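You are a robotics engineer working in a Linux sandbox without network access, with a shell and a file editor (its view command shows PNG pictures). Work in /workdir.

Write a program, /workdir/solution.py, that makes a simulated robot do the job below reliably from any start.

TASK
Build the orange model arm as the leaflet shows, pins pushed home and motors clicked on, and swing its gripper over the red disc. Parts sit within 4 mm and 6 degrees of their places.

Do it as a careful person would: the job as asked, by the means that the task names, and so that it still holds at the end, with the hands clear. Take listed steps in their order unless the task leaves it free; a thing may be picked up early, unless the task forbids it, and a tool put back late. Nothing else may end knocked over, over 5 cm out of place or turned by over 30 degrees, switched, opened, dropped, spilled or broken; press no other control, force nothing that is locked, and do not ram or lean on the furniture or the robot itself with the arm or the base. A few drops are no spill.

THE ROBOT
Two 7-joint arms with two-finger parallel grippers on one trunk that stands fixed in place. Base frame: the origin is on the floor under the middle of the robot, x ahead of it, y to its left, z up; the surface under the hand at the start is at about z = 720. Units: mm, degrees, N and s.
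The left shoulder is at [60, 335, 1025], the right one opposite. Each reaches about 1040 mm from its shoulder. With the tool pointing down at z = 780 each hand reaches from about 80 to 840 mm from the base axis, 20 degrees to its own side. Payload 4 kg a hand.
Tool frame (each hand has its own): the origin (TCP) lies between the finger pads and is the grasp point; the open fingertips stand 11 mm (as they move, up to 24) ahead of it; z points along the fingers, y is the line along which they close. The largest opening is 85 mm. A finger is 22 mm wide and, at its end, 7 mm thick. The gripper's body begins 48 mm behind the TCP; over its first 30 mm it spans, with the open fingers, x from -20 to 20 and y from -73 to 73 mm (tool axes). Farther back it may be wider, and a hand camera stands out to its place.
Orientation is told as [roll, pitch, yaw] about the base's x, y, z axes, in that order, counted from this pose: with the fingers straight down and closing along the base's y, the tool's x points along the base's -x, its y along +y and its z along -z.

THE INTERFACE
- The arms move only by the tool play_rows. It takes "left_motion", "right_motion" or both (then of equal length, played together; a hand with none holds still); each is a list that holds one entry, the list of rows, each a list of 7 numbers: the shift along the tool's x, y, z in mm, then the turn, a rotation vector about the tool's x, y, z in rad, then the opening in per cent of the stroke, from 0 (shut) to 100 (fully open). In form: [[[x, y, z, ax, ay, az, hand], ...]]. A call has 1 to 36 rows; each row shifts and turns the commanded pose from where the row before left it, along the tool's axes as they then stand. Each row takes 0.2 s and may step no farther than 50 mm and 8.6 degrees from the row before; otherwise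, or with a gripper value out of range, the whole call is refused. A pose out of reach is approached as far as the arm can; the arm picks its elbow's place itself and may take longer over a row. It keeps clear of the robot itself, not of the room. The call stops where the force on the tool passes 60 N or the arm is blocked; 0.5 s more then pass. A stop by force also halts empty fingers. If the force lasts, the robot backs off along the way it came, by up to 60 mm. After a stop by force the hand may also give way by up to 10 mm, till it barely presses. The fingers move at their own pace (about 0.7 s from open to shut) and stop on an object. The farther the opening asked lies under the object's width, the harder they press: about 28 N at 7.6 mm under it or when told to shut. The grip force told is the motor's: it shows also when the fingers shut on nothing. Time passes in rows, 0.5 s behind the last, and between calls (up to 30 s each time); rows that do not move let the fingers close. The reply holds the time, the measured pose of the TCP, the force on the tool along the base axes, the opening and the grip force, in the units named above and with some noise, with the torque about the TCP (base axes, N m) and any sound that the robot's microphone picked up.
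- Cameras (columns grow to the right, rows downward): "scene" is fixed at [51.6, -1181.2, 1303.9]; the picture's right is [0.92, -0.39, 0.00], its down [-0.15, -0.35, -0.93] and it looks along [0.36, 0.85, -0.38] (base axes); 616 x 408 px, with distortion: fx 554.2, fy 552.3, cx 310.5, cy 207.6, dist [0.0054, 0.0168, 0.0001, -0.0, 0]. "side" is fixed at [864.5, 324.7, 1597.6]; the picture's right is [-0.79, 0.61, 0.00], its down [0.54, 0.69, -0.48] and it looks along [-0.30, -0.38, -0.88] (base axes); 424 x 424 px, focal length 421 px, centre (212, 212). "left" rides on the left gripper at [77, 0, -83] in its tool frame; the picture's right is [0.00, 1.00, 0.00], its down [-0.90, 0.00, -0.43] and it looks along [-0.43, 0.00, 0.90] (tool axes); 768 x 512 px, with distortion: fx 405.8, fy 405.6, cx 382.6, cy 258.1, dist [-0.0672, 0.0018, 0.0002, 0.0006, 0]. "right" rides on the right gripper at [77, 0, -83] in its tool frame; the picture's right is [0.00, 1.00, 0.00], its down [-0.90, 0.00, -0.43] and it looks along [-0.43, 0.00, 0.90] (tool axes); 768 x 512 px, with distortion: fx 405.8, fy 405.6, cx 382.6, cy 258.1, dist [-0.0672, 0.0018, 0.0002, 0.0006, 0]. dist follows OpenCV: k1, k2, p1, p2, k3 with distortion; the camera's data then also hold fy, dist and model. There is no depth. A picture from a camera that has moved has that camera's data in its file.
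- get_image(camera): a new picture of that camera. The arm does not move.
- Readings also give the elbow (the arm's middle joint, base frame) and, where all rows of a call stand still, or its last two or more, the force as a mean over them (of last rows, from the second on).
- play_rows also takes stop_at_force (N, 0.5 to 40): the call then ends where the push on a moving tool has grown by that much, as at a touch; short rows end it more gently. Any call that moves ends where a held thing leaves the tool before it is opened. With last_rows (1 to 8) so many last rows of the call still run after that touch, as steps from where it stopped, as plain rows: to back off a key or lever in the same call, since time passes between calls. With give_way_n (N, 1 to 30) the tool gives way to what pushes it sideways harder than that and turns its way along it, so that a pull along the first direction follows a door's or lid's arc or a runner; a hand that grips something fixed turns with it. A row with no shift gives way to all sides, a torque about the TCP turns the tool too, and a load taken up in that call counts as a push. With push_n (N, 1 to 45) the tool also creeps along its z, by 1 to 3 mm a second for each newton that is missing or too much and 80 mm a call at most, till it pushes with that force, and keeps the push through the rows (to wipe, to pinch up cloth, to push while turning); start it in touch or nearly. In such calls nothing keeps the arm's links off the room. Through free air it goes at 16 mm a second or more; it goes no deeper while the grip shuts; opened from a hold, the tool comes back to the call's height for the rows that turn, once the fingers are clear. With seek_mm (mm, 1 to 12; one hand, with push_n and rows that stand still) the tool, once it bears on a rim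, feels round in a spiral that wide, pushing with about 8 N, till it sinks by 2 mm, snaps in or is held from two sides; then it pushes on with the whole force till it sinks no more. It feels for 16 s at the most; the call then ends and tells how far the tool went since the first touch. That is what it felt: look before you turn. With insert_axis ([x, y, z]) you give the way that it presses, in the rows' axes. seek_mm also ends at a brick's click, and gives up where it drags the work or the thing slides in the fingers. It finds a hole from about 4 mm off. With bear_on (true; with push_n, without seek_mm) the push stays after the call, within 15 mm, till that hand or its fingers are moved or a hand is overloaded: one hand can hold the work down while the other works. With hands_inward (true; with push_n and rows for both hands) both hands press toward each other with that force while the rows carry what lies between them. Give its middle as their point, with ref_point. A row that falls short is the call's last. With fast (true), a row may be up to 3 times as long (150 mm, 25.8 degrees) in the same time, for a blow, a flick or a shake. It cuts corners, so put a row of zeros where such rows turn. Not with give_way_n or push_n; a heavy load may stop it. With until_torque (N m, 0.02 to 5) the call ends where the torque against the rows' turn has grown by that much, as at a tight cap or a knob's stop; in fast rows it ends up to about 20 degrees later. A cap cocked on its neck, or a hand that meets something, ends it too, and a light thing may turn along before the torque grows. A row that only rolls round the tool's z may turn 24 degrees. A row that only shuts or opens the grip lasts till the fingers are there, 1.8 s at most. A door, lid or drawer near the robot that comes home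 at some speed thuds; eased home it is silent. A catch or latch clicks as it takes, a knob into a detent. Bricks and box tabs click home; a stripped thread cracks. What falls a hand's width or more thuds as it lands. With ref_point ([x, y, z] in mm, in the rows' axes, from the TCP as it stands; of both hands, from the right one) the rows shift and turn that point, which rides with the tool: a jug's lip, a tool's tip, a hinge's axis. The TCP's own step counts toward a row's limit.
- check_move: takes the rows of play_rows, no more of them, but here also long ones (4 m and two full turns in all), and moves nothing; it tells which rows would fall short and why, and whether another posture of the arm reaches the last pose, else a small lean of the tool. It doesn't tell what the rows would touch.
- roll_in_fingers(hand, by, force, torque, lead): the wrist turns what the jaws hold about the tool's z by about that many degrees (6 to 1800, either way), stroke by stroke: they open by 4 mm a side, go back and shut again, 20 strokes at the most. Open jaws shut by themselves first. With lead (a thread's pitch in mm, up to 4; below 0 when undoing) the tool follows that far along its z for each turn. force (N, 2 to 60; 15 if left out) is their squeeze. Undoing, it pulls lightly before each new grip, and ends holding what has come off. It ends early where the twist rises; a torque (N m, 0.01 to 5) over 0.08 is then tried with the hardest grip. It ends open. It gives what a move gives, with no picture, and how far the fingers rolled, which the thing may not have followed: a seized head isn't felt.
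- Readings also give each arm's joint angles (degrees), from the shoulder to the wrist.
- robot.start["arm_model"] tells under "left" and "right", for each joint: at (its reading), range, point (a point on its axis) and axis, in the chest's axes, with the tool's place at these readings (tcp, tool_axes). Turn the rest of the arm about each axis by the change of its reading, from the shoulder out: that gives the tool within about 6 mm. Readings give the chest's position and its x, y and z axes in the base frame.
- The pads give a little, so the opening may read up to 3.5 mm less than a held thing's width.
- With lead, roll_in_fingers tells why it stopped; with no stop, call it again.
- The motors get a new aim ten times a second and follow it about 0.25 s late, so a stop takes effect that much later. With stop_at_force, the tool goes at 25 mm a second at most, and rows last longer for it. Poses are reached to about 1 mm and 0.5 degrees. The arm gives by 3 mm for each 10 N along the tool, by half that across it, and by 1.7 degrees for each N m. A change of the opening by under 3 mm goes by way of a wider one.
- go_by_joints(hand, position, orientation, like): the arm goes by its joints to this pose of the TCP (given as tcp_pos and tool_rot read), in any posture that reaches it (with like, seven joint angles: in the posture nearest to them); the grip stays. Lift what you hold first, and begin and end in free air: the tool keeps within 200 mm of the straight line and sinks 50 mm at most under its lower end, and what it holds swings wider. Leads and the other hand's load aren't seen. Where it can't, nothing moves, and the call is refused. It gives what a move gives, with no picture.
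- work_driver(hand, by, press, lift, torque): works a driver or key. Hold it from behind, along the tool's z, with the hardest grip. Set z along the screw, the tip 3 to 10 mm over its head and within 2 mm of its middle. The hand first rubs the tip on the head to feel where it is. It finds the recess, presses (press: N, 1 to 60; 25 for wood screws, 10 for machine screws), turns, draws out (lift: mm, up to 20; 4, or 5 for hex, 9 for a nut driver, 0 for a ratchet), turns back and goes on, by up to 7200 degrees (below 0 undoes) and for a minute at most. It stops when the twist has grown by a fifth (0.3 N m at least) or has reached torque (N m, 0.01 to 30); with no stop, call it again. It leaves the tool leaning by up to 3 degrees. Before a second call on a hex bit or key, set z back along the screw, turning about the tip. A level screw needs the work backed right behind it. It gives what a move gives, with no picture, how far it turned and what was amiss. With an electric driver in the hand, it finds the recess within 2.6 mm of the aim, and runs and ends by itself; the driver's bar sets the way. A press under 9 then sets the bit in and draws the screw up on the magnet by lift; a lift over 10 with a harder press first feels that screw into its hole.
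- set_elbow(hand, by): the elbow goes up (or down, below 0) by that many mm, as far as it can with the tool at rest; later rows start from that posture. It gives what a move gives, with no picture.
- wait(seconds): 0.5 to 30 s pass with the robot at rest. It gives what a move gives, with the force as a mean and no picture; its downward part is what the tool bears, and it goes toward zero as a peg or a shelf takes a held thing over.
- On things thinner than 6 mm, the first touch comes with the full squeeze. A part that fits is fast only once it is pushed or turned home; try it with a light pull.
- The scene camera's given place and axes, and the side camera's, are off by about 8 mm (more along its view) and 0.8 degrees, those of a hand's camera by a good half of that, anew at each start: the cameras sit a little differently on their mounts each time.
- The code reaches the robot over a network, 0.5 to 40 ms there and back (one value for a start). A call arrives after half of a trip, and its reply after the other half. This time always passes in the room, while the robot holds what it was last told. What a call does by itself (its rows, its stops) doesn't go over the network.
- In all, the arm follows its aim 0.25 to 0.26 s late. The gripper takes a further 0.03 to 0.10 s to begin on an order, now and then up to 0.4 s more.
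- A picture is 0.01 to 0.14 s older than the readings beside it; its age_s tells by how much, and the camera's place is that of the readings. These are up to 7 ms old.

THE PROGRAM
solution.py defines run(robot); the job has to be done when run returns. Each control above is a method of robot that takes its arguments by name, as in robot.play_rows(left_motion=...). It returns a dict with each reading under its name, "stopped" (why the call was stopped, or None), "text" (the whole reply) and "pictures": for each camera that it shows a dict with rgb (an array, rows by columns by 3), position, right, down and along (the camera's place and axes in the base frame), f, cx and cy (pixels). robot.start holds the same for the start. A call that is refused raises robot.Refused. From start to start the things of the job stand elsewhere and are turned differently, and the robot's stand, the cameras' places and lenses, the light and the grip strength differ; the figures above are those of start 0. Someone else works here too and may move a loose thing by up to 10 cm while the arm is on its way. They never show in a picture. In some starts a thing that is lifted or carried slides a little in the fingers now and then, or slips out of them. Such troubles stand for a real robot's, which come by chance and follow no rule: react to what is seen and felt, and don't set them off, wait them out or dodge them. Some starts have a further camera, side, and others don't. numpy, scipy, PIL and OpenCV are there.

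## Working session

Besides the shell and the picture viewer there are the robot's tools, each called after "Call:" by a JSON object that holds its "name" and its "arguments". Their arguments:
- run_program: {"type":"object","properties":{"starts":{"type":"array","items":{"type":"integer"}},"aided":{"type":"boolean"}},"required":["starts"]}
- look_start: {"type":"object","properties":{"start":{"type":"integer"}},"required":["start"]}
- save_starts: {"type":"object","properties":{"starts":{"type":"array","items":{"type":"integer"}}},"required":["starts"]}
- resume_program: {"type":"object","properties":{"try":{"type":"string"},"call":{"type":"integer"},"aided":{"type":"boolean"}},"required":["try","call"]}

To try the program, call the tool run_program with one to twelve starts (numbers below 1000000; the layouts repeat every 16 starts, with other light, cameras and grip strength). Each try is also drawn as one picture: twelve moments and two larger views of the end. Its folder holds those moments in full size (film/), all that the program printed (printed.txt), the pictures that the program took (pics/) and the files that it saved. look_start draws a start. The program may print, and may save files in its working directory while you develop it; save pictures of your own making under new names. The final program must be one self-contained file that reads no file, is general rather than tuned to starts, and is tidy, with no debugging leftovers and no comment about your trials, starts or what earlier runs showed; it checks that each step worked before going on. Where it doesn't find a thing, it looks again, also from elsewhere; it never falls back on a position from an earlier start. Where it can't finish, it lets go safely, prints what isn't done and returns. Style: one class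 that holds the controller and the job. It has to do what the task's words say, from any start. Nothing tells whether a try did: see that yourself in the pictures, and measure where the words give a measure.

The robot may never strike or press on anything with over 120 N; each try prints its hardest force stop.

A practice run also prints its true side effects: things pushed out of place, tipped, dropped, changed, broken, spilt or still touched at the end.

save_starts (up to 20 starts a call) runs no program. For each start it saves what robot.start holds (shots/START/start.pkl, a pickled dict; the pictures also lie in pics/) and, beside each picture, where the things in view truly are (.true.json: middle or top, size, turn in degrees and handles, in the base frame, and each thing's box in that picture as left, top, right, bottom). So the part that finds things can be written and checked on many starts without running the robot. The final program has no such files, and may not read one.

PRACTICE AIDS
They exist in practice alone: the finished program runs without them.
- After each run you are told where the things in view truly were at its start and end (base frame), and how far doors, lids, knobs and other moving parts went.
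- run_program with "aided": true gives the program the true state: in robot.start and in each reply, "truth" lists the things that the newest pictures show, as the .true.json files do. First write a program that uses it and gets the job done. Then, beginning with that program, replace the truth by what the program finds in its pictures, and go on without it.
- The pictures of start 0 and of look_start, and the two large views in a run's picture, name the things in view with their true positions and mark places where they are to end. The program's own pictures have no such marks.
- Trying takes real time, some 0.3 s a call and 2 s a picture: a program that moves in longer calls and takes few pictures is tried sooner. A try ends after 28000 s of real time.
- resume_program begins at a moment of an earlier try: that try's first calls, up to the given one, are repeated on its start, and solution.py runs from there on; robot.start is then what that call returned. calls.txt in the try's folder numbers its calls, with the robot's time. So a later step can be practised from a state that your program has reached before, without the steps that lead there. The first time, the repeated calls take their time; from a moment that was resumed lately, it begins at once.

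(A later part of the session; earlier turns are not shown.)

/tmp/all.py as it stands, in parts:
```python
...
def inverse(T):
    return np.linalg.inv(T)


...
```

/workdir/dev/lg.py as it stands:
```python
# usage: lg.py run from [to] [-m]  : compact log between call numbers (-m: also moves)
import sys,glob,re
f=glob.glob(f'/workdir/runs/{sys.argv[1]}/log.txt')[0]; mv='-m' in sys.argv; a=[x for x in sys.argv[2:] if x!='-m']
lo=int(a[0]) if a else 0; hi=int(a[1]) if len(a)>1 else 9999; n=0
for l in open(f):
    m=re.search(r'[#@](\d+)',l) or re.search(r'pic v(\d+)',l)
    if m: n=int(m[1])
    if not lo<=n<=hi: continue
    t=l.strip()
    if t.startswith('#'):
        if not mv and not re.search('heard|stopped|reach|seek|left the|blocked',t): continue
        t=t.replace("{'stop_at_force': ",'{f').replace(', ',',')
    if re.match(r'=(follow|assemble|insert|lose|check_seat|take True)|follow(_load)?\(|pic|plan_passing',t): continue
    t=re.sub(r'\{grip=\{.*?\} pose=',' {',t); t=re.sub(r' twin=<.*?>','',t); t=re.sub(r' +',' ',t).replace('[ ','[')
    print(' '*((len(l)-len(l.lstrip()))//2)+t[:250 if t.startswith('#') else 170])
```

Call:
{"name": "run_program", "arguments": {"starts": [0,1,2,3,4,5,6,7,8,9,10,15]}}

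```text
start 0: the program ran to its end; ended at 863 s after 486 calls; force stops 0; side effects: none; picture: runs/014_start0/film.png
truly, at the start (base frame, mm): disc post middle [402.0, -77.0, 754.0], turned -27.0 degrees; disc cradle middle [429.0, -250.0, 730.0], turned 20.0 degrees; model disc middle [586.0, -274.0, 729.0], turned -32.0 degrees; arm pedestal middle [382.0, 0.0, 743.0], turned -17.0 degrees; arm turret middle [437.0, 197.0, 748.0], turned -50.0 degrees; lower arm middle [829.0, 142.0, 734.0], turned 159.0 degrees; joint pin middle [666.0, 215.0, 740.0], turned -90.0 degrees; forearm middle [690.0, -289.0, 742.0], turned -104.0 degrees; joint pin middle [665.0, 145.0, 739.0], turned -90.0 degrees; model gripper middle [711.0, -93.0, 760.0], turned 111.0 degrees; cable conduit middle [476.0, -407.0, 743.0], turned -37.0 degrees; model motor middle [451.0, 17.0, 735.0], turned 142.0 degrees; model motor middle [507.0, -258.0, 735.0], turned -147.0 degrees; green plug middle [550.0, -518.0, 728.0], turned -90.0 degrees; green lead middle [443.0, -555.0, 723.0]; model arm leaflet middle [898.0, -174.0, 853.0], turned -90.0 degrees
truly, at the end (base frame, mm): disc post middle [576.0, -134.0, 764.0], turned -30.0 degrees; disc cradle middle [576.0, -134.0, 800.0], turned 170.0 degrees; model disc middle [576.0, -134.0, 813.0], turned -12.0 degrees; arm pedestal middle [576.0, 10.0, 753.0], turned 36.0 degrees; arm turret middle [577.0, 18.0, 782.0], turned -94.0 degrees; lower arm middle [577.0, 13.0, 847.0], turned -92.0 degrees; joint pin middle [567.0, 7.0, 796.0], turned -99.0 degrees; forearm middle [576.0, -37.0, 907.0], turned -91.0 degrees; joint pin middle [567.0, 20.0, 897.0], turned -93.0 degrees; model gripper middle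 [575.0, -135.0, 889.0], turned 89.0 degrees; cable conduit middle [576.0, -59.0, 934.0], turned -91.0 degrees; model motor middle [579.0, 42.0, 793.0], turned 144.0 degrees; model motor middle [577.0, 20.0, 936.0], turned -104.0 degrees; green lead middle [443.0, -555.0, 723.0]; green plug middle [550.0, -518.0, 728.0], turned -90.0 degrees; green plug middle [550.0, -592.0, 728.0], turned -90.0 degrees
solution.py:1937: UserWarning: Gimbal lock detected. Setting third angle to zero since it is not possible to uniquely determine all angles.
  return '{'+' '.join(f'{k}={brief(v)}' for k,v in vars(x).items() if not callable(v))+'}'
The arm is built, and its gripper hangs over the disc.
built 13 real 1688 robot 1469

start 1: the program ran to its end; ended at 494 s after 363 calls; force stops 0; side effects: am pin0 is still touched; picture: runs/014_start1/film.png
truly, at the start (base frame, mm): disc post middle [700.0, -406.0, 754.0], turned 8.0 degrees; disc cradle middle [620.0, -450.0, 730.0], turned 62.0 degrees; model disc middle [740.0, -310.0, 729.0], turned -52.0 degrees; arm pedestal middle [488.0, -2.0, 743.0], turned 36.0 degrees; arm turret middle [799.0, -30.0, 748.0], turned 16.0 degrees; lower arm middle [862.0, 136.0, 734.0], turned 21.0 degrees; joint pin middle [766.0, 165.0, 740.0], turned -90.0 degrees; forearm middle [828.0, -333.0, 742.0], turned -93.0 degrees; joint pin middle [765.0, 95.0, 739.0], turned -90.0 degrees; model gripper middle [742.0, 221.0, 760.0], turned -154.0 degrees; cable conduit middle [527.0, -182.0, 743.0], turned -161.0 degrees; model motor middle [529.0, 129.0, 735.0], turned -153.0 degrees; model motor middle [606.0, 109.0, 735.0], turned -100.0 degrees
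truly, at the end (base frame, mm): disc post middle [676.0, -185.0, 764.0], turned 113.0 degrees; disc cradle middle [676.0, -185.0, 800.0], turned -69.0 degrees; model disc middle [677.0, -185.0, 813.0], turned 9.0 degrees; arm pedestal middle [676.0, -40.0, 753.0], turned 68.0 degrees; arm turret middle [680.0, -32.0, 782.0], turned -115.0 degrees; lower arm middle [678.0, -38.0, 848.0], turned -115.0 degrees; joint pin middle [366.0, 435.0, 986.0], turned -21.0 degrees; forearm middle [828.0, -333.0, 742.0], turned -93.0 degrees; joint pin middle [765.0, 95.0, 739.0], turned -90.0 degrees; model gripper middle [742.0, 221.0, 760.0], turned -154.0 degrees; cable conduit middle [527.0, -182.0, 743.0], turned -161.0 degrees; model motor middle [690.0, -11.0, 793.0], turned -179.0 degrees; model motor middle [606.0, 109.0, 735.0], turned -100.0 degrees; model arm leaflet middle [990.0, -166.0, 853.0], turned -85.0 degrees; planet gear middle [656.0, 610.0, 736.0], turned -90.0 degrees
Stopped: the shoulder pin would not go on.
built 7 real 1112 robot 784

start 2: the program ran to its end; ended at 696 s after 436 calls; force stops 0; side effects: none; picture: runs/014_start2/film.png
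truly, at the start (base frame, mm): disc post middle [469.0, -101.0, 754.0], turned 162.0 degrees; disc cradle middle [389.0, -407.0, 730.0], turned 103.0 degrees; model disc middle [501.0, -508.0, 729.0], turned -94.0 degrees; arm pedestal middle [469.0, 30.0, 743.0], turned 79.0 degrees; arm turret middle [469.0, 150.0, 748.0], turned -31.0 degrees; lower arm middle [624.0, 188.0, 734.0], turned 70.0 degrees; joint pin middle [666.0, 115.0, 740.0], turned -90.0 degrees; forearm middle [692.0, -451.0, 742.0], turned 6.0 degrees; joint pin middle [665.0, 45.0, 739.0], turned -90.0 degrees; model gripper middle [383.0, 122.0, 760.0], turned -4.0 degrees; cable conduit middle [409.0, -149.0, 743.0], turned 179.0 degrees; model motor middle [424.0, -40.0, 735.0], turned 94.0 degrees; model motor middle [603.0, 128.0, 735.0], turned 15.0 degrees; planet gear middle [556.0, 560.0, 736.0], turned -90.0 degrees
truly, at the end (base frame, mm): disc post middle [576.0, -235.0, 764.0], turned -15.0 degrees; disc cradle middle [576.0, -236.0, 800.0], turned 12.0 degrees; model disc middle [576.0, -236.0, 813.0], turned 53.0 degrees; arm pedestal middle [576.0, -90.0, 753.0], turned 145.0 degrees; arm turret middle [577.0, -82.0, 782.0], turned -94.0 degrees; lower arm middle [577.0, -87.0, 847.0], turned -92.0 degrees; joint pin middle [566.0, -93.0, 796.0], turned -98.0 degrees; forearm middle [576.0, -137.0, 907.0], turned -91.0 degrees; joint pin middle [568.0, -81.0, 897.0], turned -89.0 degrees; model gripper middle [576.0, -235.0, 889.0], turned -91.0 degrees; cable conduit middle [576.0, -159.0, 934.0], turned -90.0 degrees; model motor middle [579.0, -58.0, 793.0], turned 118.0 degrees; model motor middle [577.0, -80.0, 936.0], turned -43.0 degrees; green lead middle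 [443.0, -655.0, 723.0]; green plug middle [550.0, -618.0, 728.0], turned -90.0 degrees; green plug middle [550.0, -692.0, 728.0], turned -90.0 degrees
solution.py:1937: UserWarning: Gimbal lock detected. Setting third angle to zero since it is not possible to uniquely determine all angles.
  return '{'+' '.join(f'{k}={brief(v)}' for k,v in vars(x).items() if not callable(v))+'}'
The arm is built, and its gripper hangs over the disc.
built 13 real 1317 robot 1104

start 3: the program ran to its end; ended at 1004 s after 570 calls; force stops 0; side effects: none; picture: runs/014_start3/film.png
truly, at the start (base frame, mm): disc post middle [584.0, -266.0, 754.0], turned -67.0 degrees; disc cradle middle [567.0, -177.0, 730.0], turned -33.0 degrees; model disc middle [471.0, -104.0, 729.0], turned -122.0 degrees; arm pedestal middle [392.0, 157.0, 743.0], turned 0.0 degrees; arm turret middle [414.0, 352.0, 748.0], turned -6.0 degrees; lower arm middle [470.0, 75.0, 734.0], turned -177.0 degrees; joint pin middle [665.0, 315.0, 740.0], turned -90.0 degrees; forearm middle [683.0, 60.0, 742.0], turned 98.0 degrees; joint pin middle [665.0, 245.0, 739.0], turned -90.0 degrees; model gripper middle [500.0, 165.0, 760.0], turned -60.0 degrees; cable conduit middle [595.0, -338.0, 743.0], turned -35.0 degrees; model motor middle [481.0, 241.0, 735.0], turned 46.0 degrees; model motor middle [478.0, -180.0, 735.0], turned -168.0 degrees; green plug middle [550.0, -418.0, 728.0], turned -90.0 degrees; green lead middle [443.0, -455.0, 723.0]; green plug middle [550.0, -492.0, 728.0], turned -90.0 degrees
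truly, at the end (base frame, mm): disc post middle [576.0, -35.0, 764.0], turned 19.0 degrees; disc cradle middle [577.0, -35.0, 800.0], turned 90.0 degrees; model disc middle [577.0, -34.0, 813.0], turned -48.0 degrees; arm pedestal middle [576.0, 110.0, 753.0], turned -86.0 degrees; arm turret middle [577.0, 118.0, 782.0], turned -92.0 degrees; lower arm middle [576.0, 113.0, 847.0], turned -90.0 degrees; joint pin middle [567.0, 106.0, 797.0], turned -91.0 degrees; forearm middle [577.0, 63.0, 907.0], turned -90.0 degrees; joint pin middle [566.0, 120.0, 897.0], turned -85.0 degrees; model gripper middle [577.0, -35.0, 889.0], turned 90.0 degrees; cable conduit middle [576.0, 41.0, 934.0], turned 90.0 degrees; model motor middle [577.0, 142.0, 793.0], turned -89.0 degrees; model motor middle [576.0, 120.0, 936.0], turned -156.0 degrees; green lead middle [443.0, -455.0, 723.0]; yellow lead middle [443.0, -590.0, 723.0]; green plug middle [550.0, -418.0, 728.0], turned -90.0 degrees
solution.py:1937: UserWarning: Gimbal lock detected. Setting third angle to zero since it is not possible to uniquely determine all angles.
  return '{'+' '.join(f'{k}={brief(v)}' for k,v in vars(x).items() if not callable(v))+'}'
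The arm is built, and its gripper hangs over the disc.
built 13 real 1756 robot 1445

start 4: the program ran to its end; ended at 1002 s after 571 calls; force stops 0; side effects: none; picture: runs/014_start4/film.png
truly, at the start (base frame, mm): disc post middle [707.0, -39.0, 754.0], turned -15.0 degrees; disc cradle middle [463.0, -346.0, 730.0], turned -86.0 degrees; model disc middle [425.0, -214.0, 729.0], turned 166.0 degrees; arm pedestal middle [389.0, 211.0, 743.0], turned -95.0 degrees; arm turret middle [488.0, 151.0, 748.0], turned -12.0 degrees; lower arm middle [490.0, -34.0, 734.0], turned 3.0 degrees; joint pin middle [666.0, 215.0, 740.0], turned -90.0 degrees; forearm middle [692.0, -195.0, 742.0], turned -117.0 degrees; joint pin middle [665.0, 145.0, 739.0], turned -90.0 degrees; model gripper middle [712.0, 52.0, 760.0], turned -11.0 degrees; cable conduit middle [403.0, -62.0, 743.0], turned 49.0 degrees; model motor middle [427.0, 27.0, 735.0], turned 79.0 degrees; model motor middle [556.0, -231.0, 735.0], turned -30.0 degrees; green plug middle [550.0, -518.0, 728.0], turned -90.0 degrees; model arm leaflet middle [901.0, -20.0, 853.0], turned -90.0 degrees
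truly, at the end (base frame, mm): disc post middle [576.0, -135.0, 764.0], turned -91.0 degrees; disc cradle middle [576.0, -135.0, 800.0], turned 17.0 degrees; model disc middle [576.0, -135.0, 813.0], turned -120.0 degrees; arm pedestal middle [576.0, 10.0, 753.0], turned -171.0 degrees; arm turret middle [577.0, 19.0, 782.0], turned -94.0 degrees; lower arm middle [576.0, 14.0, 847.0], turned 88.0 degrees; joint pin middle [567.0, 7.0, 797.0], turned -95.0 degrees; forearm middle [576.0, -36.0, 907.0], turned -90.0 degrees; joint pin middle [567.0, 21.0, 897.0], turned 70.0 degrees; model gripper middle [576.0, -134.0, 889.0], turned -90.0 degrees; cable conduit middle [577.0, -58.0, 934.0], turned 90.0 degrees; model motor middle [578.0, 43.0, 793.0], turned -84.0 degrees; model motor middle [576.0, 21.0, 936.0], turned -60.0 degrees; green lead middle [443.0, -555.0, 723.0]; green plug middle [550.0, -518.0, 728.0], turned -90.0 degrees; green plug middle [550.0, -592.0, 728.0], turned -90.0 degrees
solution.py:1937: UserWarning: Gimbal lock detected. Setting third angle to zero since it is not possible to uniquely determine all angles.
  return '{'+' '.join(f'{k}={brief(v)}' for k,v in vars(x).items() if not callable(v))+'}'
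The forearm needs a closer look.
The conduit needs a closer look.
The gripper needs a closer look.
The forearm needs a closer look.
The conduit needs a closer look.
The gripper needs a closer look.
The forearm needs a closer look.
The conduit needs a closer look.
The gripper needs a closer look.
built 13 real 1720 robot 1407

start 5: the program ran to its end; ended at 491 s after 405 calls; force stops 0; side effects: am fore is still touched; picture: runs/014_start5/film.png
truly, at the start (base frame, mm): disc post middle [513.0, -90.0, 754.0], turned 50.0 degrees; disc cradle middle [756.0, -154.0, 730.0], turned 8.0 degrees; model disc middle [488.0, -312.0, 729.0], turned 111.0 degrees; arm pedestal middle [516.0, 114.0, 743.0], turned 54.0 degrees; arm turret middle [495.0, -8.0, 748.0], turned 11.0 degrees; lower arm middle [774.0, -9.0, 734.0], turned -142.0 degrees; joint pin middle [716.0, 215.0, 740.0], turned -90.0 degrees; forearm middle [679.0, -335.0, 742.0], turned 76.0 degrees; joint pin middle [715.0, 145.0, 739.0], turned -90.0 degrees; model gripper middle [492.0, 189.0, 760.0], turned -21.0 degrees; cable conduit middle [597.0, -281.0, 743.0], turned 79.0 degrees; model motor middle [510.0, 298.0, 735.0], turned 20.0 degrees; model motor middle [490.0, -244.0, 735.0], turned 163.0 degrees
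truly, at the end (base frame, mm): disc post middle [626.0, -135.0, 764.0], turned -100.0 degrees; disc cradle middle [626.0, -135.0, 800.0], turned 61.0 degrees; model disc middle [627.0, -135.0, 813.0], turned 29.0 degrees; arm pedestal middle [626.0, 10.0, 753.0], turned 74.0 degrees; arm turret middle [629.0, 19.0, 782.0], turned -113.0 degrees; lower arm middle [627.0, 13.0, 847.0], turned 67.0 degrees; joint pin middle [616.0, 10.0, 797.0], turned -113.0 degrees; forearm middle [390.0, -502.0, 1002.0], turned -70.0 degrees; joint pin middle [715.0, 145.0, 739.0], turned -90.0 degrees; model gripper middle [492.0, 189.0, 760.0], turned -21.0 degrees; cable conduit middle [597.0, -281.0, 743.0], turned 79.0 degrees; model motor middle [638.0, 40.0, 793.0], turned -96.0 degrees; model motor middle [490.0, -244.0, 735.0], turned 163.0 degrees; green lead middle [493.0, -555.0, 723.0]; green plug middle [600.0, -518.0, 728.0], turned -90.0 degrees; model arm leaflet middle [962.0, -24.0, 853.0], turned -92.0 degrees
Stopped: the forearm would not go on.
built 8 real 1037 robot 808

start 6: the program ran to its end; ended at 875 s after 511 calls; force stops 0; side effects: none; picture: runs/014_start6/film.png
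truly, at the start (base frame, mm): disc post middle [428.0, -20.0, 754.0], turned -83.0 degrees; disc cradle middle [452.0, -190.0, 730.0], turned -41.0 degrees; model disc middle [531.0, -346.0, 729.0], turned -24.0 degrees; arm pedestal middle [756.0, 61.0, 743.0], turned -60.0 degrees; arm turret middle [497.0, 230.0, 748.0], turned 98.0 degrees; lower arm middle [497.0, 48.0, 734.0], turned -109.0 degrees; joint pin middle [715.0, 265.0, 740.0], turned -90.0 degrees; forearm middle [749.0, -187.0, 742.0], turned -79.0 degrees; joint pin middle [715.0, 195.0, 739.0], turned -90.0 degrees; model gripper middle [558.0, 333.0, 760.0], turned 33.0 degrees; cable conduit middle [650.0, -356.0, 743.0], turned 62.0 degrees; model motor middle [454.0, 17.0, 735.0], turned -2.0 degrees; model motor middle [454.0, -87.0, 735.0], turned -78.0 degrees
truly, at the end (base frame, mm): disc post middle [626.0, -84.0, 764.0], turned -56.0 degrees; disc cradle middle [626.0, -84.0, 800.0], turned 49.0 degrees; model disc middle [626.0, -84.0, 813.0], turned 80.0 degrees; arm pedestal middle [626.0, 60.0, 753.0], turned -88.0 degrees; arm turret middle [627.0, 68.0, 782.0], turned -94.0 degrees; lower arm middle [626.0, 63.0, 847.0], turned 88.0 degrees; joint pin middle [617.0, 57.0, 796.0], turned -93.0 degrees; forearm middle [626.0, 13.0, 907.0], turned -90.0 degrees; joint pin middle [617.0, 70.0, 898.0], turned -93.0 degrees; model gripper middle [626.0, -85.0, 889.0], turned 90.0 degrees; cable conduit middle [626.0, -9.0, 934.0], turned 89.0 degrees; model motor middle [628.0, 92.0, 793.0], turned 40.0 degrees; model motor middle [626.0, 70.0, 936.0], turned 54.0 degrees; green lead middle [493.0, -505.0, 723.0]; green plug middle [600.0, -468.0, 728.0], turned -90.0 degrees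; yellow lead middle [493.0, -640.0, 723.0]
The turret slipped out of the fingers.
The cradle slipped out of the fingers.
The arm is built, and its gripper hangs over the disc.
built 13 real 1492 robot 1250

start 7: the program ran to its end; ended at 879 s after 550 calls; force stops 0; side effects: none; picture: runs/014_start7/film.png
truly, at the start (base frame, mm): disc post middle [636.0, -260.0, 754.0], turned -152.0 degrees; disc cradle middle [604.0, -377.0, 730.0], turned 47.0 degrees; model disc middle [501.0, -332.0, 729.0], turned 95.0 degrees; arm pedestal middle [416.0, 77.0, 743.0], turned 103.0 degrees; arm turret middle [455.0, 291.0, 748.0], turned -177.0 degrees; lower arm middle [765.0, 213.0, 734.0], turned 44.0 degrees; joint pin middle [666.0, 215.0, 740.0], turned -90.0 degrees; forearm middle [724.0, -230.0, 742.0], turned -104.0 degrees; joint pin middle [665.0, 145.0, 739.0], turned -90.0 degrees; model gripper middle [552.0, 306.0, 760.0], turned 151.0 degrees; cable conduit middle [414.0, -81.0, 743.0], turned 1.0 degrees; model motor middle [729.0, 31.0, 735.0], turned -92.0 degrees; model motor middle [685.0, 38.0, 735.0], turned 1.0 degrees; model arm leaflet middle [892.0, -104.0, 853.0], turned -88.0 degrees
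truly, at the end (base frame, mm): disc post middle [576.0, -135.0, 764.0], turned 84.0 degrees; disc cradle middle [575.0, -135.0, 800.0], turned 90.0 degrees; model disc middle [576.0, -135.0, 813.0], turned 110.0 degrees; arm pedestal middle [576.0, 10.0, 753.0], turned 130.0 degrees; arm turret middle [576.0, 19.0, 782.0], turned -93.0 degrees; lower arm middle [576.0, 14.0, 847.0], turned -92.0 degrees; joint pin middle [567.0, 7.0, 797.0], turned -94.0 degrees; forearm middle [576.0, -36.0, 907.0], turned -90.0 degrees; joint pin middle [567.0, 20.0, 897.0], turned 93.0 degrees; model gripper middle [576.0, -134.0, 889.0], turned 90.0 degrees; cable conduit middle [576.0, -58.0, 934.0], turned -90.0 degrees; model motor middle [577.0, 43.0, 793.0], turned -136.0 degrees; model motor middle [576.0, 21.0, 936.0], turned 0.0 degrees; green lead middle [443.0, -555.0, 723.0]; green plug middle [550.0, -518.0, 728.0], turned -90.0 degrees; green plug middle [550.0, -592.0, 728.0], turned -90.0 degrees
solution.py:1937: UserWarning: Gimbal lock detected. Setting third angle to zero since it is not possible to uniquely determine all angles.
  return '{'+' '.join(f'{k}={brief(v)}' for k,v in vars(x).items() if not callable(v))+'}'
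The forearm needs a closer look.
The blue motor needs a closer look.
The elbow pin needs a closer look.
The conduit needs a closer look.
The gripper needs a closer look.
The forearm needs a closer look.
The blue motor needs a closer look.
The elbow pin needs a closer look.
The conduit needs a closer look.
The gripper needs a closer look.
The forearm needs a closer look.
The blue motor needs a closer look.
The elbow pin needs a closer look.
The conduit needs a closer look.
The gripper needs a closer look.
built 13 real 1509 robot 1242

start 8: the program ran to its end; ended at 782 s after 466 calls; force stops 0; side effects: none; picture: runs/014_start8/film.png
truly, at the start (base frame, mm): disc post middle [415.0, -146.0, 754.0], turned -152.0 degrees; disc cradle middle [391.0, -331.0, 730.0], turned 61.0 degrees; model disc middle [415.0, -456.0, 729.0], turned 101.0 degrees; arm pedestal middle [451.0, 125.0, 743.0], turned -88.0 degrees; arm turret middle [407.0, 224.0, 748.0], turned 96.0 degrees; lower arm middle [389.0, -1.0, 734.0], turned 85.0 degrees; joint pin middle [666.0, 165.0, 740.0], turned -90.0 degrees; forearm middle [671.0, -302.0, 742.0], turned -90.0 degrees; joint pin middle [665.0, 95.0, 739.0], turned -90.0 degrees; model gripper middle [542.0, -273.0, 760.0], turned -91.0 degrees; cable conduit middle [737.0, -257.0, 743.0], turned 124.0 degrees; model motor middle [378.0, -77.0, 735.0], turned -178.0 degrees; model motor middle [695.0, -147.0, 735.0], turned 41.0 degrees; green plug middle [550.0, -568.0, 728.0], turned -90.0 degrees; green lead middle [443.0, -605.0, 723.0]; green plug middle [550.0, -642.0, 728.0], turned -90.0 degrees
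truly, at the end (base frame, mm): disc post middle [576.0, -185.0, 764.0], turned 30.0 degrees; disc cradle middle [576.0, -185.0, 800.0], turned -27.0 degrees; model disc middle [577.0, -185.0, 813.0], turned 79.0 degrees; arm pedestal middle [576.0, -40.0, 753.0], turned -44.0 degrees; arm turret middle [577.0, -32.0, 782.0], turned -93.0 degrees; lower arm middle [576.0, -37.0, 847.0], turned -91.0 degrees; joint pin middle [567.0, -45.0, 796.0], turned -91.0 degrees; forearm middle [577.0, -87.0, 907.0], turned -90.0 degrees; joint pin middle [568.0, -31.0, 897.0], turned -89.0 degrees; model gripper middle [578.0, -185.0, 889.0], turned 90.0 degrees; cable conduit middle [577.0, -109.0, 934.0], turned 90.0 degrees; model motor middle [578.0, -8.0, 793.0], turned 166.0 degrees; model motor middle [577.0, -30.0, 936.0], turned 167.0 degrees; green lead middle [443.0, -605.0, 723.0]; green plug middle [550.0, -568.0, 728.0], turned -90.0 degrees; planet gear middle [556.0, 610.0, 736.0], turned -90.0 degrees
solution.py:1937: UserWarning: Gimbal lock detected. Setting third angle to zero since it is not possible to uniquely determine all angles.
  return '{'+' '.join(f'{k}={brief(v)}' for k,v in vars(x).items() if not callable(v))+'}'
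The arm is built, and its gripper hangs over the disc.
built 13 real 1383 robot 1123

start 9: the program ran to its end; ended at 172 s after 244 calls; force stops 0; side effects: am foot is still touched; picture: runs/014_start9/film.png
truly, at the start (base frame, mm): disc post middle [668.0, -337.0, 754.0], turned -128.0 degrees; disc cradle middle [766.0, -380.0, 730.0], turned 58.0 degrees; model disc middle [494.0, -297.0, 729.0], turned -124.0 degrees; arm pedestal middle [455.0, 204.0, 743.0], turned 32.0 degrees; arm turret middle [395.0, 306.0, 748.0], turned 8.0 degrees; lower arm middle [692.0, 41.0, 735.0], turned 76.0 degrees; joint pin middle [666.0, 215.0, 740.0], turned -90.0 degrees; forearm middle [683.0, -132.0, 742.0], turned -109.0 degrees; joint pin middle [665.0, 145.0, 739.0], turned -90.0 degrees; model gripper middle [688.0, 279.0, 760.0], turned 76.0 degrees; cable conduit middle [422.0, -213.0, 743.0], turned 175.0 degrees; model motor middle [474.0, -50.0, 735.0], turned -150.0 degrees; model motor middle [465.0, 84.0, 735.0], turned -121.0 degrees; planet gear middle [556.0, 660.0, 736.0], turned -90.0 degrees; model arm leaflet middle [902.0, -98.0, 853.0], turned -96.0 degrees; planet gear middle [646.0, 660.0, 736.0], turned -68.0 degrees
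truly, at the end (base frame, mm): disc post middle [668.0, -337.0, 754.0], turned -128.0 degrees; disc cradle middle [766.0, -380.0, 730.0], turned 58.0 degrees; model disc middle [494.0, -297.0, 729.0], turned -124.0 degrees; arm pedestal middle [367.0, 448.0, 1005.0], turned 70.0 degrees; arm turret middle [395.0, 306.0, 748.0], turned 8.0 degrees; lower arm middle [692.0, 41.0, 735.0], turned 76.0 degrees; joint pin middle [666.0, 215.0, 740.0], turned -90.0 degrees; forearm middle [683.0, -132.0, 742.0], turned -109.0 degrees; joint pin middle [665.0, 145.0, 739.0], turned -90.0 degrees; model gripper middle [688.0, 279.0, 760.0], turned 76.0 degrees; cable conduit middle [422.0, -213.0, 743.0], turned 175.0 degrees; model motor middle [474.0, -50.0, 735.0], turned -150.0 degrees; model motor middle [465.0, 84.0, 735.0], turned -121.0 degrees; green lead middle [443.0, -555.0, 723.0]; green plug middle [550.0, -518.0, 728.0], turned -90.0 degrees; green plug middle [550.0, -592.0, 728.0], turned -90.0 degrees
Stopped: there is no room to lay down the pedestal.
built 0 real 537 robot 302

start 10: the program ran to its end; ended at 613 s after 324 calls; force stops 0; side effects: am lower is still touched; picture: runs/014_start10/film.png
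truly, at the start (base frame, mm): disc post middle [692.0, -42.0, 754.0], turned -68.0 degrees; disc cradle middle [504.0, -540.0, 730.0], turned -30.0 degrees; model disc middle [502.0, -433.0, 729.0], turned 33.0 degrees; arm pedestal middle [433.0, 106.0, 743.0], turned 86.0 degrees; arm turret middle [714.0, 188.0, 748.0], turned -167.0 degrees; lower arm middle [398.0, -29.0, 734.0], turned -36.0 degrees; joint pin middle [666.0, 115.0, 740.0], turned -90.0 degrees; forearm middle [681.0, -325.0, 742.0], turned 70.0 degrees; joint pin middle [665.0, 45.0, 739.0], turned -90.0 degrees; model gripper middle [737.0, -111.0, 760.0], turned -165.0 degrees; cable conduit middle [411.0, -206.0, 743.0], turned 128.0 degrees; model motor middle [494.0, -194.0, 735.0], turned 84.0 degrees; model motor middle [397.0, -442.0, 735.0], turned 137.0 degrees
truly, at the end (base frame, mm): disc post middle [576.0, -235.0, 764.0], turned 43.0 degrees; disc cradle middle [576.0, -235.0, 800.0], turned 165.0 degrees; model disc middle [576.0, -235.0, 813.0], turned -30.0 degrees; arm pedestal middle [576.0, -90.0, 753.0], turned 101.0 degrees; arm turret middle [580.0, -82.0, 782.0], turned -121.0 degrees; lower arm middle [372.0, -463.0, 973.0], turned -70.0 degrees; joint pin middle [666.0, 115.0, 740.0], turned -90.0 degrees; forearm middle [681.0, -325.0, 742.0], turned 70.0 degrees; joint pin middle [665.0, 45.0, 739.0], turned -90.0 degrees; model gripper middle [737.0, -111.0, 760.0], turned -165.0 degrees; cable conduit middle [411.0, -206.0, 743.0], turned 128.0 degrees; model motor middle [592.0, -62.0, 793.0], turned 147.0 degrees; model motor middle [397.0, -442.0, 735.0], turned 137.0 degrees; green lead middle [443.0, -655.0, 723.0]; green plug middle [550.0, -618.0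, 728.0], turned -90.0 degrees; planet gear middle [646.0, 560.0, 736.0], turned -68.0 degrees
Stopped: the lower arm would not go on.
built 6 real 1308 robot 1112

start 15: the program ran to its end; ended at 1006 s after 508 calls; force stops 0; side effects: am hand on the floor; picture: runs/014_start15/film.png
truly, at the start (base frame, mm): disc post middle [502.0, -312.0, 754.0], turned 161.0 degrees; disc cradle middle [633.0, -427.0, 730.0], turned 105.0 degrees; model disc middle [502.0, -383.0, 729.0], turned -110.0 degrees; arm pedestal middle [811.0, 191.0, 743.0], turned -167.0 degrees; arm turret middle [474.0, 138.0, 748.0], turned -73.0 degrees; lower arm middle [572.0, 11.0, 745.0], turned 127.0 degrees; joint pin middle [666.0, 165.0, 740.0], turned -90.0 degrees; forearm middle [705.0, -263.0, 742.0], turned -74.0 degrees; joint pin middle [665.0, 95.0, 739.0], turned -90.0 degrees; model gripper middle [461.0, -61.0, 760.0], turned -89.0 degrees; cable conduit middle [420.0, -275.0, 743.0], turned 46.0 degrees; model motor middle [688.0, -23.0, 735.0], turned -2.0 degrees; model motor middle [442.0, 246.0, 735.0], turned 56.0 degrees; green plug middle [550.0, -568.0, 728.0], turned -90.0 degrees
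truly, at the end (base frame, mm): disc post middle [576.0, -184.0, 764.0], turned 77.0 degrees; disc cradle middle [576.0, -185.0, 800.0], turned -149.0 degrees; model disc middle [577.0, -185.0, 813.0], turned 103.0 degrees; arm pedestal middle [576.0, -40.0, 753.0], turned 80.0 degrees; arm turret middle [579.0, -32.0, 782.0], turned -113.0 degrees; lower arm middle [577.0, -37.0, 848.0], turned -113.0 degrees; joint pin middle [565.0, -40.0, 796.0], turned -110.0 degrees; forearm middle [557.0, -82.0, 908.0], turned -113.0 degrees; joint pin middle [570.0, -27.0, 897.0], turned -113.0 degrees; model gripper middle [269.0, 43.0, 40.0], turned 158.0 degrees; cable conduit middle [548.0, -103.0, 935.0], turned -113.0 degrees; model motor middle [588.0, -11.0, 793.0], turned -121.0 degrees; model motor middle [580.0, -30.0, 936.0], turned 172.0 degrees; green lead middle [443.0, -605.0, 723.0]; green plug middle [550.0, -568.0, 728.0], turned -90.0 degrees; planet gear middle [556.0, 610.0, 736.0], turned -90.0 degrees
solution.py:1937: UserWarning: Gimbal lock detected. Setting third angle to zero since it is not possible to uniquely determine all angles.
  return '{'+' '.join(f'{k}={brief(v)}' for k,v in vars(x).items() if not callable(v))+'}'
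Stopped: the gripper was not found.
built 12 real 1780 robot 1301
```

View /workdir/runs/014_start0/film.png

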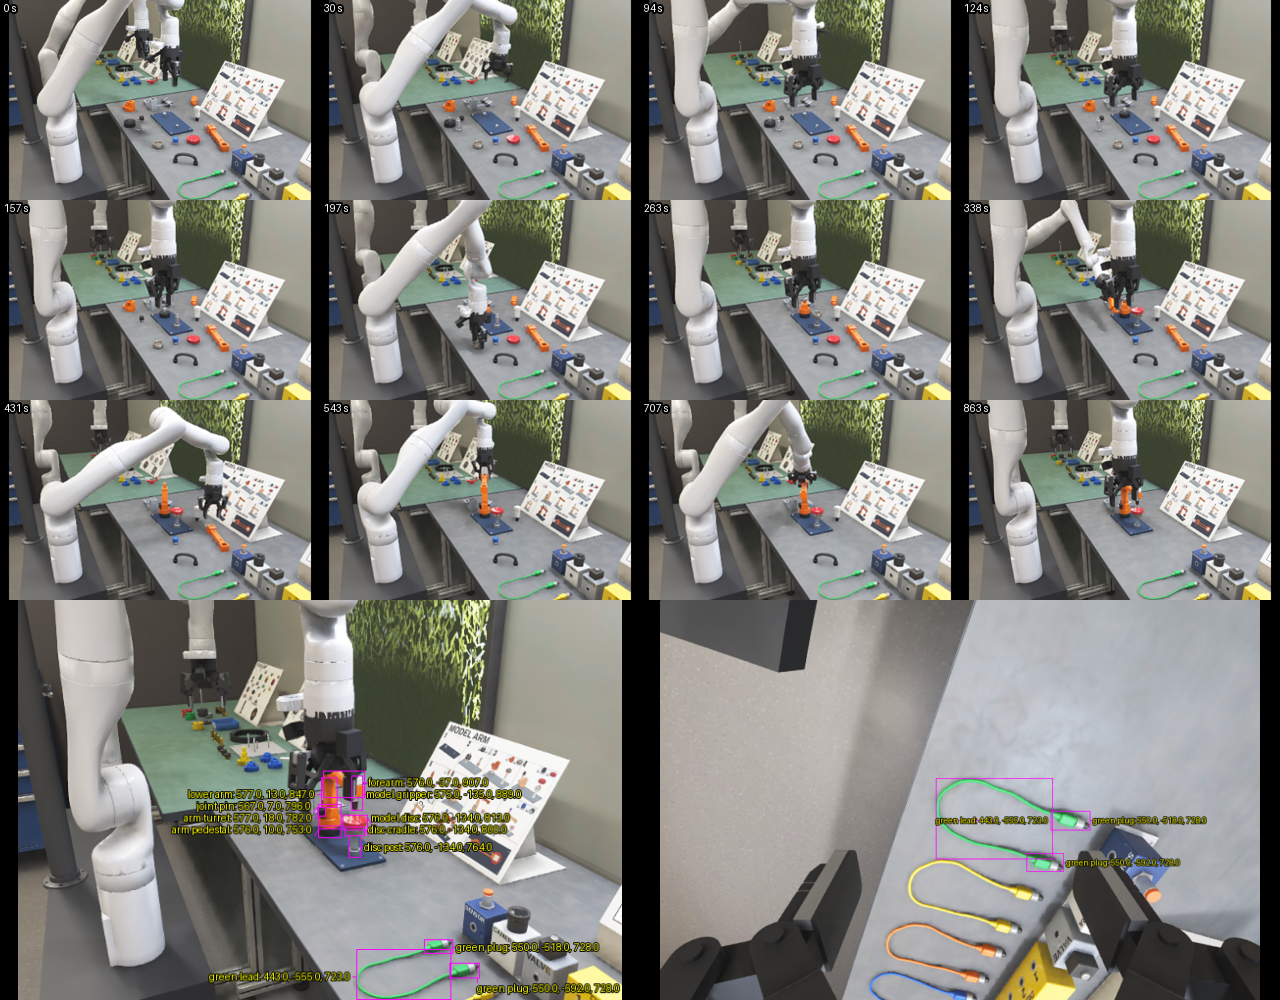

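```bash
cd /workdir
cp -r src /tmp/src_014; for s in 1 5 9 10 15; do echo == $s; grep "assemble(" runs/014_start$s/log.txt | sed 's/assemble( //; s/ ) @/@/' | tr '\n' ','; echo; done; python3 dev/lg.py 014_start9 37 75 -m | cut -c1-200
```

```text
== 1
pedestal@37,post@61,turret@83,turret@113,cradle@126,black motor@151,disc@174,lower arm@198,lower arm@227,shoulder pin@239,shoulder pin@265,shoulder pin@273,shoulder pin@281,shoulder pin@289,shoulder pin@297,shoulder pin@305,shoulder pin@313,shoulder pin@321,shoulder pin@329,shoulder pin@337,shoulder pin@345,
== 5
pedestal@38,post@60,turret@86,cradle@112,black motor@138,disc@164,lower arm@188,lower arm@219,shoulder pin@231,shoulder pin@255,forearm@279,forearm@306,forearm@314,forearm@322,forearm@330,forearm@338,forearm@346,forearm@354,forearm@362,forearm@370,forearm@378,forearm@386,
== 9
pedestal@129,pedestal@166,pedestal@175,pedestal@183,pedestal@186,pedestal@214,pedestal@231,pedestal@239,pedestal@242,
== 10
pedestal@37,post@59,turret@81,cradle@105,black motor@130,disc@156,lower arm@179,lower arm@196,lower arm@214,lower arm@225,lower arm@236,lower arm@247,lower arm@258,lower arm@269,lower arm@280,lower arm@291,lower arm@302,lower arm@311,
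== 15
pedestal@37,pedestal@56,pedestal@64,pedestal@70,pedestal@77,post@100,turret@124,cradle@149,black motor@175,disc@197,lower arm@221,shoulder pin@244,shoulder pin@269,forearm@287,blue motor@310,elbow pin@335,elbow pin@362,conduit@378,gripper@406,gripper@437,
 look_at( [577. -55.9 735. ] 320 [v014r v017r v020r] [left] [15 30] ) @46
  check: left hand would fall short: row 2, 3, 4, 5, 6, 7, 8, 9, 10, 11, 12, 13, 14 (row 2: joint 6, 7 at its end (1 is at the shoulder); short by 20.0 mm and 9.0 degrees; 
  check: left hand would fall short: row 2, 3, 4, 5, 6, 7, 8, 9, 10, 11, 12, 13, 14 (row 2: joint 6, 7 at its end (1 is at the shoulder); short by 20.0 mm and 9.0 degrees; 
  check: left hand would fall short: row 2, 3, 4, 5, 6, 7, 8, 9, 10, 11, 12, 13, 14 (row 2: joint 6, 7 at its end (1 is at the shoulder); short by 20.0 mm and 9.0 degrees; 
  check: left hand would fall short: row 2, 3, 4, 5, 6, 7, 8, 9, 10, 11, 12, 13, 14 (row 2: joint 6, 7 at its end (1 is at the shoulder); short by 20.0 mm and 9.0 degrees; 
  check: left hand would fall short: row 2, 3, 4, 5, 6, 7, 8, 9, 10, 11, 12, 13, 14 (row 2: joint 6, 7 at its end (1 is at the shoulder); short by 20.0 mm and 9.0 degrees; 
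  check: left hand would fall short: row 2, 3, 4, 5, 6, 7, 8, 9, 10, 11, 12, 13, 14 (row 2: joint 6, 7 at its end (1 is at the shoulder); short by 20.0 mm and 9.0 degrees; 
  check: left hand would fall short: row 2, 3, 4, 5, 6, 7, 8, 9, 10, 11, 12, 13, 14 (row 2: joint 6, 7 at its end (1 is at the shoulder); short by 20.0 mm and 9.0 degrees; 
  check: left hand would fall short: row 2, 3, 4, 5, 6, 7, 8, 9, 10, 11, 12, 13, 14 (row 2: joint 6, 7 at its end (1 is at the shoulder); short by 20.0 mm and 9.0 degrees; 
  check: left hand would fall short: row 3, 4, 5, 6, 7, 8, 9, 10, 11, 12, 13, 14, 15, 16, 17, 18, 19, 20, 21, 22, 23, 24, 25, 26, 28 (row 3: joint 6, 7 at its end (1 is at 
  check: left hand would fall short: row 3, 4, 5, 6, 7, 8, 9, 10, 11, 12, 13, 14, 15, 16, 17, 18, 19, 20, 21, 22, 23, 24, 25, 26, 27, 28, 29 (row 3: joint 6, 7 at its end (
  check: left hand would fall short: row 3, 4, 5, 6, 7, 8, 9, 10, 11, 12, 13, 14, 15 (row 3: joint 6, 7 at its end (1 is at the shoulder); short by 28.0 mm and 12.0 degrees
  check: left hand would fall short: row 3, 4, 5, 6, 7, 8, 9, 10, 11, 12, 13, 14, 15, 16 (row 3: joint 6, 7 at its end (1 is at the shoulder); short by 18.0 mm and 7.0 degr
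  check: left hand would fall short: row 3, 4, 5, 6, 7, 8, 9, 10, 11, 12, 13, 14, 15, 16 (row 3: joint 6, 7 at its end (1 is at the shoulder); short by 11.0 mm and 4.0 degr
  check: left hand would fall short: row 3, 4, 5, 6, 7, 8, 9, 10, 11, 12, 13, 14, 15, 16, 17, 18, 19, 20, 21, 22, 23, 24, 25, 26, 28 (row 3: joint 6, 7 at its end (1 is at 
  check: left hand would fall short: row 3, 4, 5, 6, 7, 8, 9, 10, 11, 12, 13, 14, 15, 16, 17, 18, 19, 20, 21, 22, 23, 24, 25, 26, 28 (row 3: joint 6, 7 at its end (1 is at 
  check: left hand would fall short: row 3, 4, 5, 6, 7, 8, 9, 10, 11, 12, 13, 14, 15, 16, 17, 18, 19, 20, 21, 22, 23, 24, 25, 26, 28 (row 3: joint 6, 7 at its end (1 is at 
  check: left hand would fall short: row 3, 4, 5, 6, 7, 8, 9, 10, 11, 12, 13, 14, 15, 16, 17, 18, 19, 20, 21 (row 3: joint 6, 7 at its end (1 is at the shoulder); short by 
  check: left hand would fall short: row 3, 4, 5, 6, 7, 8, 9, 10, 11, 12, 13, 14, 15, 16, 17, 18, 19, 20, 21, 25 (row 3: joint 6, 7 at its end (1 is at the shoulder); short
  check: left hand would fall short: row 5, 6, 7, 8, 9, 10, 11, 12, 13, 14, 15, 16, 17, 18, 19, 20, 21, 22, 23, 27 (row 5: joint 6, 7 at its end (1 is at the shoulder); sho
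  check: left hand would fall short: row 5, 6, 7, 8, 9, 10, 11, 12, 13, 14, 15, 16, 17, 18, 19, 20, 21, 22, 23, 24 (row 5: joint 6, 7 at its end (1 is at the shoulder); sho
  check: left hand would fall short: row 6, 7, 8, 9, 10, 11, 12, 13, 14, 15, 16, 17, 18, 19, 20, 21, 22, 23, 24, 25 (row 6: joint 6, 7 at its end (1 is at the shoulder); sh
  check: left hand would fall short: row 4, 5, 6, 7, 8, 9, 10, 11, 12, 13, 14, 15, 16, 17, 18 (row 4: joint 6, 7 at its end (1 is at the shoulder); short by 36.0 mm and 11.
  check: left hand would fall short: row 3, 4, 5, 6, 7, 8, 9, 10, 11, 12, 13, 14, 15, 16, 17, 18, 19 (row 3: joint 6, 7 at its end (1 is at the shoulder); short by 42.0 mm 
  check: left hand would fall short: row 3, 4, 5, 6, 7, 8, 9, 10, 11, 12, 13, 14, 15, 16, 17, 18, 19, 20, 21 (row 3: joint 6, 7 at its end (1 is at the shoulder); short by 
 =look_at [] cpu 16.5
 look_at( [577. -55.9 735. ] 320 [v014r v017r v020r] [left] [15 30] ) @70
  check: left hand would fall short: row 2, 3, 4, 5, 6, 7, 8, 9, 10, 11, 12, 13, 14 (row 2: joint 6, 7 at its end (1 is at the shoulder); short by 20.0 mm and 9.0 degrees; 
  check: left hand would fall short: row 2, 3, 4, 5, 6, 7, 8, 9, 10, 11, 12, 13, 14 (row 2: joint 6, 7 at its end (1 is at the shoulder); short by 20.0 mm and 9.0 degrees; 
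  check: left hand would fall short: row 2, 3, 4, 5, 6, 7, 8, 9, 10, 11, 12, 13, 14 (row 2: joint 6, 7 at its end (1 is at the shoulder); short by 20.0 mm and 9.0 degrees; 
  check: left hand would fall short: row 2, 3, 4, 5, 6, 7, 8, 9, 10, 11, 12, 13, 14 (row 2: joint 6, 7 at its end (1 is at the shoulder); short by 20.0 mm and 9.0 degrees; 
  check: left hand would fall short: row 2, 3, 4, 5, 6, 7, 8, 9, 10, 11, 12, 13, 14 (row 2: joint 6, 7 at its end (1 is at the shoulder); short by 20.0 mm and 9.0 degrees; 
  check: left hand would fall short: row 2, 3, 4, 5, 6, 7, 8, 9, 10, 11, 12, 13, 14 (row 2: joint 6, 7 at its end (1 is at the shoulder); short by 20.0 mm and 9.0 degrees; 
  check: left hand would fall short: row 2, 3, 4, 5, 6, 7, 8, 9, 10, 11, 12, 13, 14 (row 2: joint 6, 7 at its end (1 is at the shoulder); short by 20.0 mm and 9.0 degrees; 
  check: left hand would fall short: row 2, 3, 4, 5, 6, 7, 8, 9, 10, 11, 12, 13, 14 (row 2: joint 6, 7 at its end (1 is at the shoulder); short by 20.0 mm and 9.0 degrees; 
  check: left hand would fall short: row 3, 4, 5, 6, 7, 8, 9, 10, 11, 12, 13, 14, 15, 16, 17, 18, 19, 20, 21, 22, 23, 24, 25, 26, 28 (row 3: joint 6, 7 at its end (1 is at 
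  check: left hand would fall short: row 3, 4, 5, 6, 7, 8, 9, 10, 11, 12, 13, 14, 15, 16, 17, 18, 19, 20, 21, 22, 23, 24, 25, 26, 27, 28, 29 (row 3: joint 6, 7 at its end (
  check: left hand would fall short: row 3, 4, 5, 6, 7, 8, 9, 10, 11, 12, 13, 14, 15 (row 3: joint 6, 7 at its end (1 is at the shoulder); short by 28.0 mm and 12.0 degrees
  check: left hand would fall short: row 3, 4, 5, 6, 7, 8, 9, 10, 11, 12, 13, 14, 15, 16 (row 3: joint 6, 7 at its end (1 is at the shoulder); short by 18.0 mm and 7.0 degr
  check: left hand would fall short: row 3, 4, 5, 6, 7, 8, 9, 10, 11, 12, 13, 14, 15, 16 (row 3: joint 6, 7 at its end (1 is at the shoulder); short by 11.0 mm and 4.0 degr
  check: left hand would fall short: row 3, 4, 5, 6, 7, 8, 9, 10, 11, 12, 13, 14, 15, 16, 17, 18, 19, 20, 21, 22, 23, 24, 25, 26, 28 (row 3: joint 6, 7 at its end (1 is at 
  check: left hand would fall short: row 3, 4, 5, 6, 7, 8, 9, 10, 11, 12, 13, 14, 15, 16, 17, 18, 19, 20, 21, 22, 23, 24, 25, 26, 28 (row 3: joint 6, 7 at its end (1 is at 
  check: left hand would fall short: row 3, 4, 5, 6, 7, 8, 9, 10, 11, 12, 13, 14, 15, 16, 17, 18, 19, 20, 21, 22, 23, 24, 25, 26, 28 (row 3: joint 6, 7 at its end (1 is at 
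  check: left hand would fall short: row 3, 4, 5, 6, 7, 8, 9, 10, 11, 12, 13, 14, 15, 16, 17, 18, 19, 20, 21 (row 3: joint 6, 7 at its end (1 is at the shoulder); short by 
  check: left hand would fall short: row 3, 4, 5, 6, 7, 8, 9, 10, 11, 12, 13, 14, 15, 16, 17, 18, 19, 20, 21, 25 (row 3: joint 6, 7 at its end (1 is at the shoulder); short
  check: left hand would fall short: row 5, 6, 7, 8, 9, 10, 11, 12, 13, 14, 15, 16, 17, 18, 19, 20, 21, 22, 23, 27 (row 5: joint 6, 7 at its end (1 is at the shoulder); sho
  check: left hand would fall short: row 5, 6, 7, 8, 9, 10, 11, 12, 13, 14, 15, 16, 17, 18, 19, 20, 21, 22, 23, 24 (row 5: joint 6, 7 at its end (1 is at the shoulder); sho
  check: left hand would fall short: row 6, 7, 8, 9, 10, 11, 12, 13, 14, 15, 16, 17, 18, 19, 20, 21, 22, 23, 24, 25 (row 6: joint 6, 7 at its end (1 is at the shoulder); sh
  check: left hand would fall short: row 4, 5, 6, 7, 8, 9, 10, 11, 12, 13, 14, 15, 16, 17, 18 (row 4: joint 6, 7 at its end (1 is at the shoulder); short by 36.0 mm and 11.
  check: left hand would fall short: row 3, 4, 5, 6, 7, 8, 9, 10, 11, 12, 13, 14, 15, 16, 17, 18, 19 (row 3: joint 6, 7 at its end (1 is at the shoulder); short by 42.0 mm 
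  check: left hand would fall short: row 3, 4, 5, 6, 7, 8, 9, 10, 11, 12, 13, 14, 15, 16, 17, 18, 19, 20, 21 (row 3: joint 6, 7 at its end (1 is at the shoulder); short by 
 =look_at [] cpu 18.1
```

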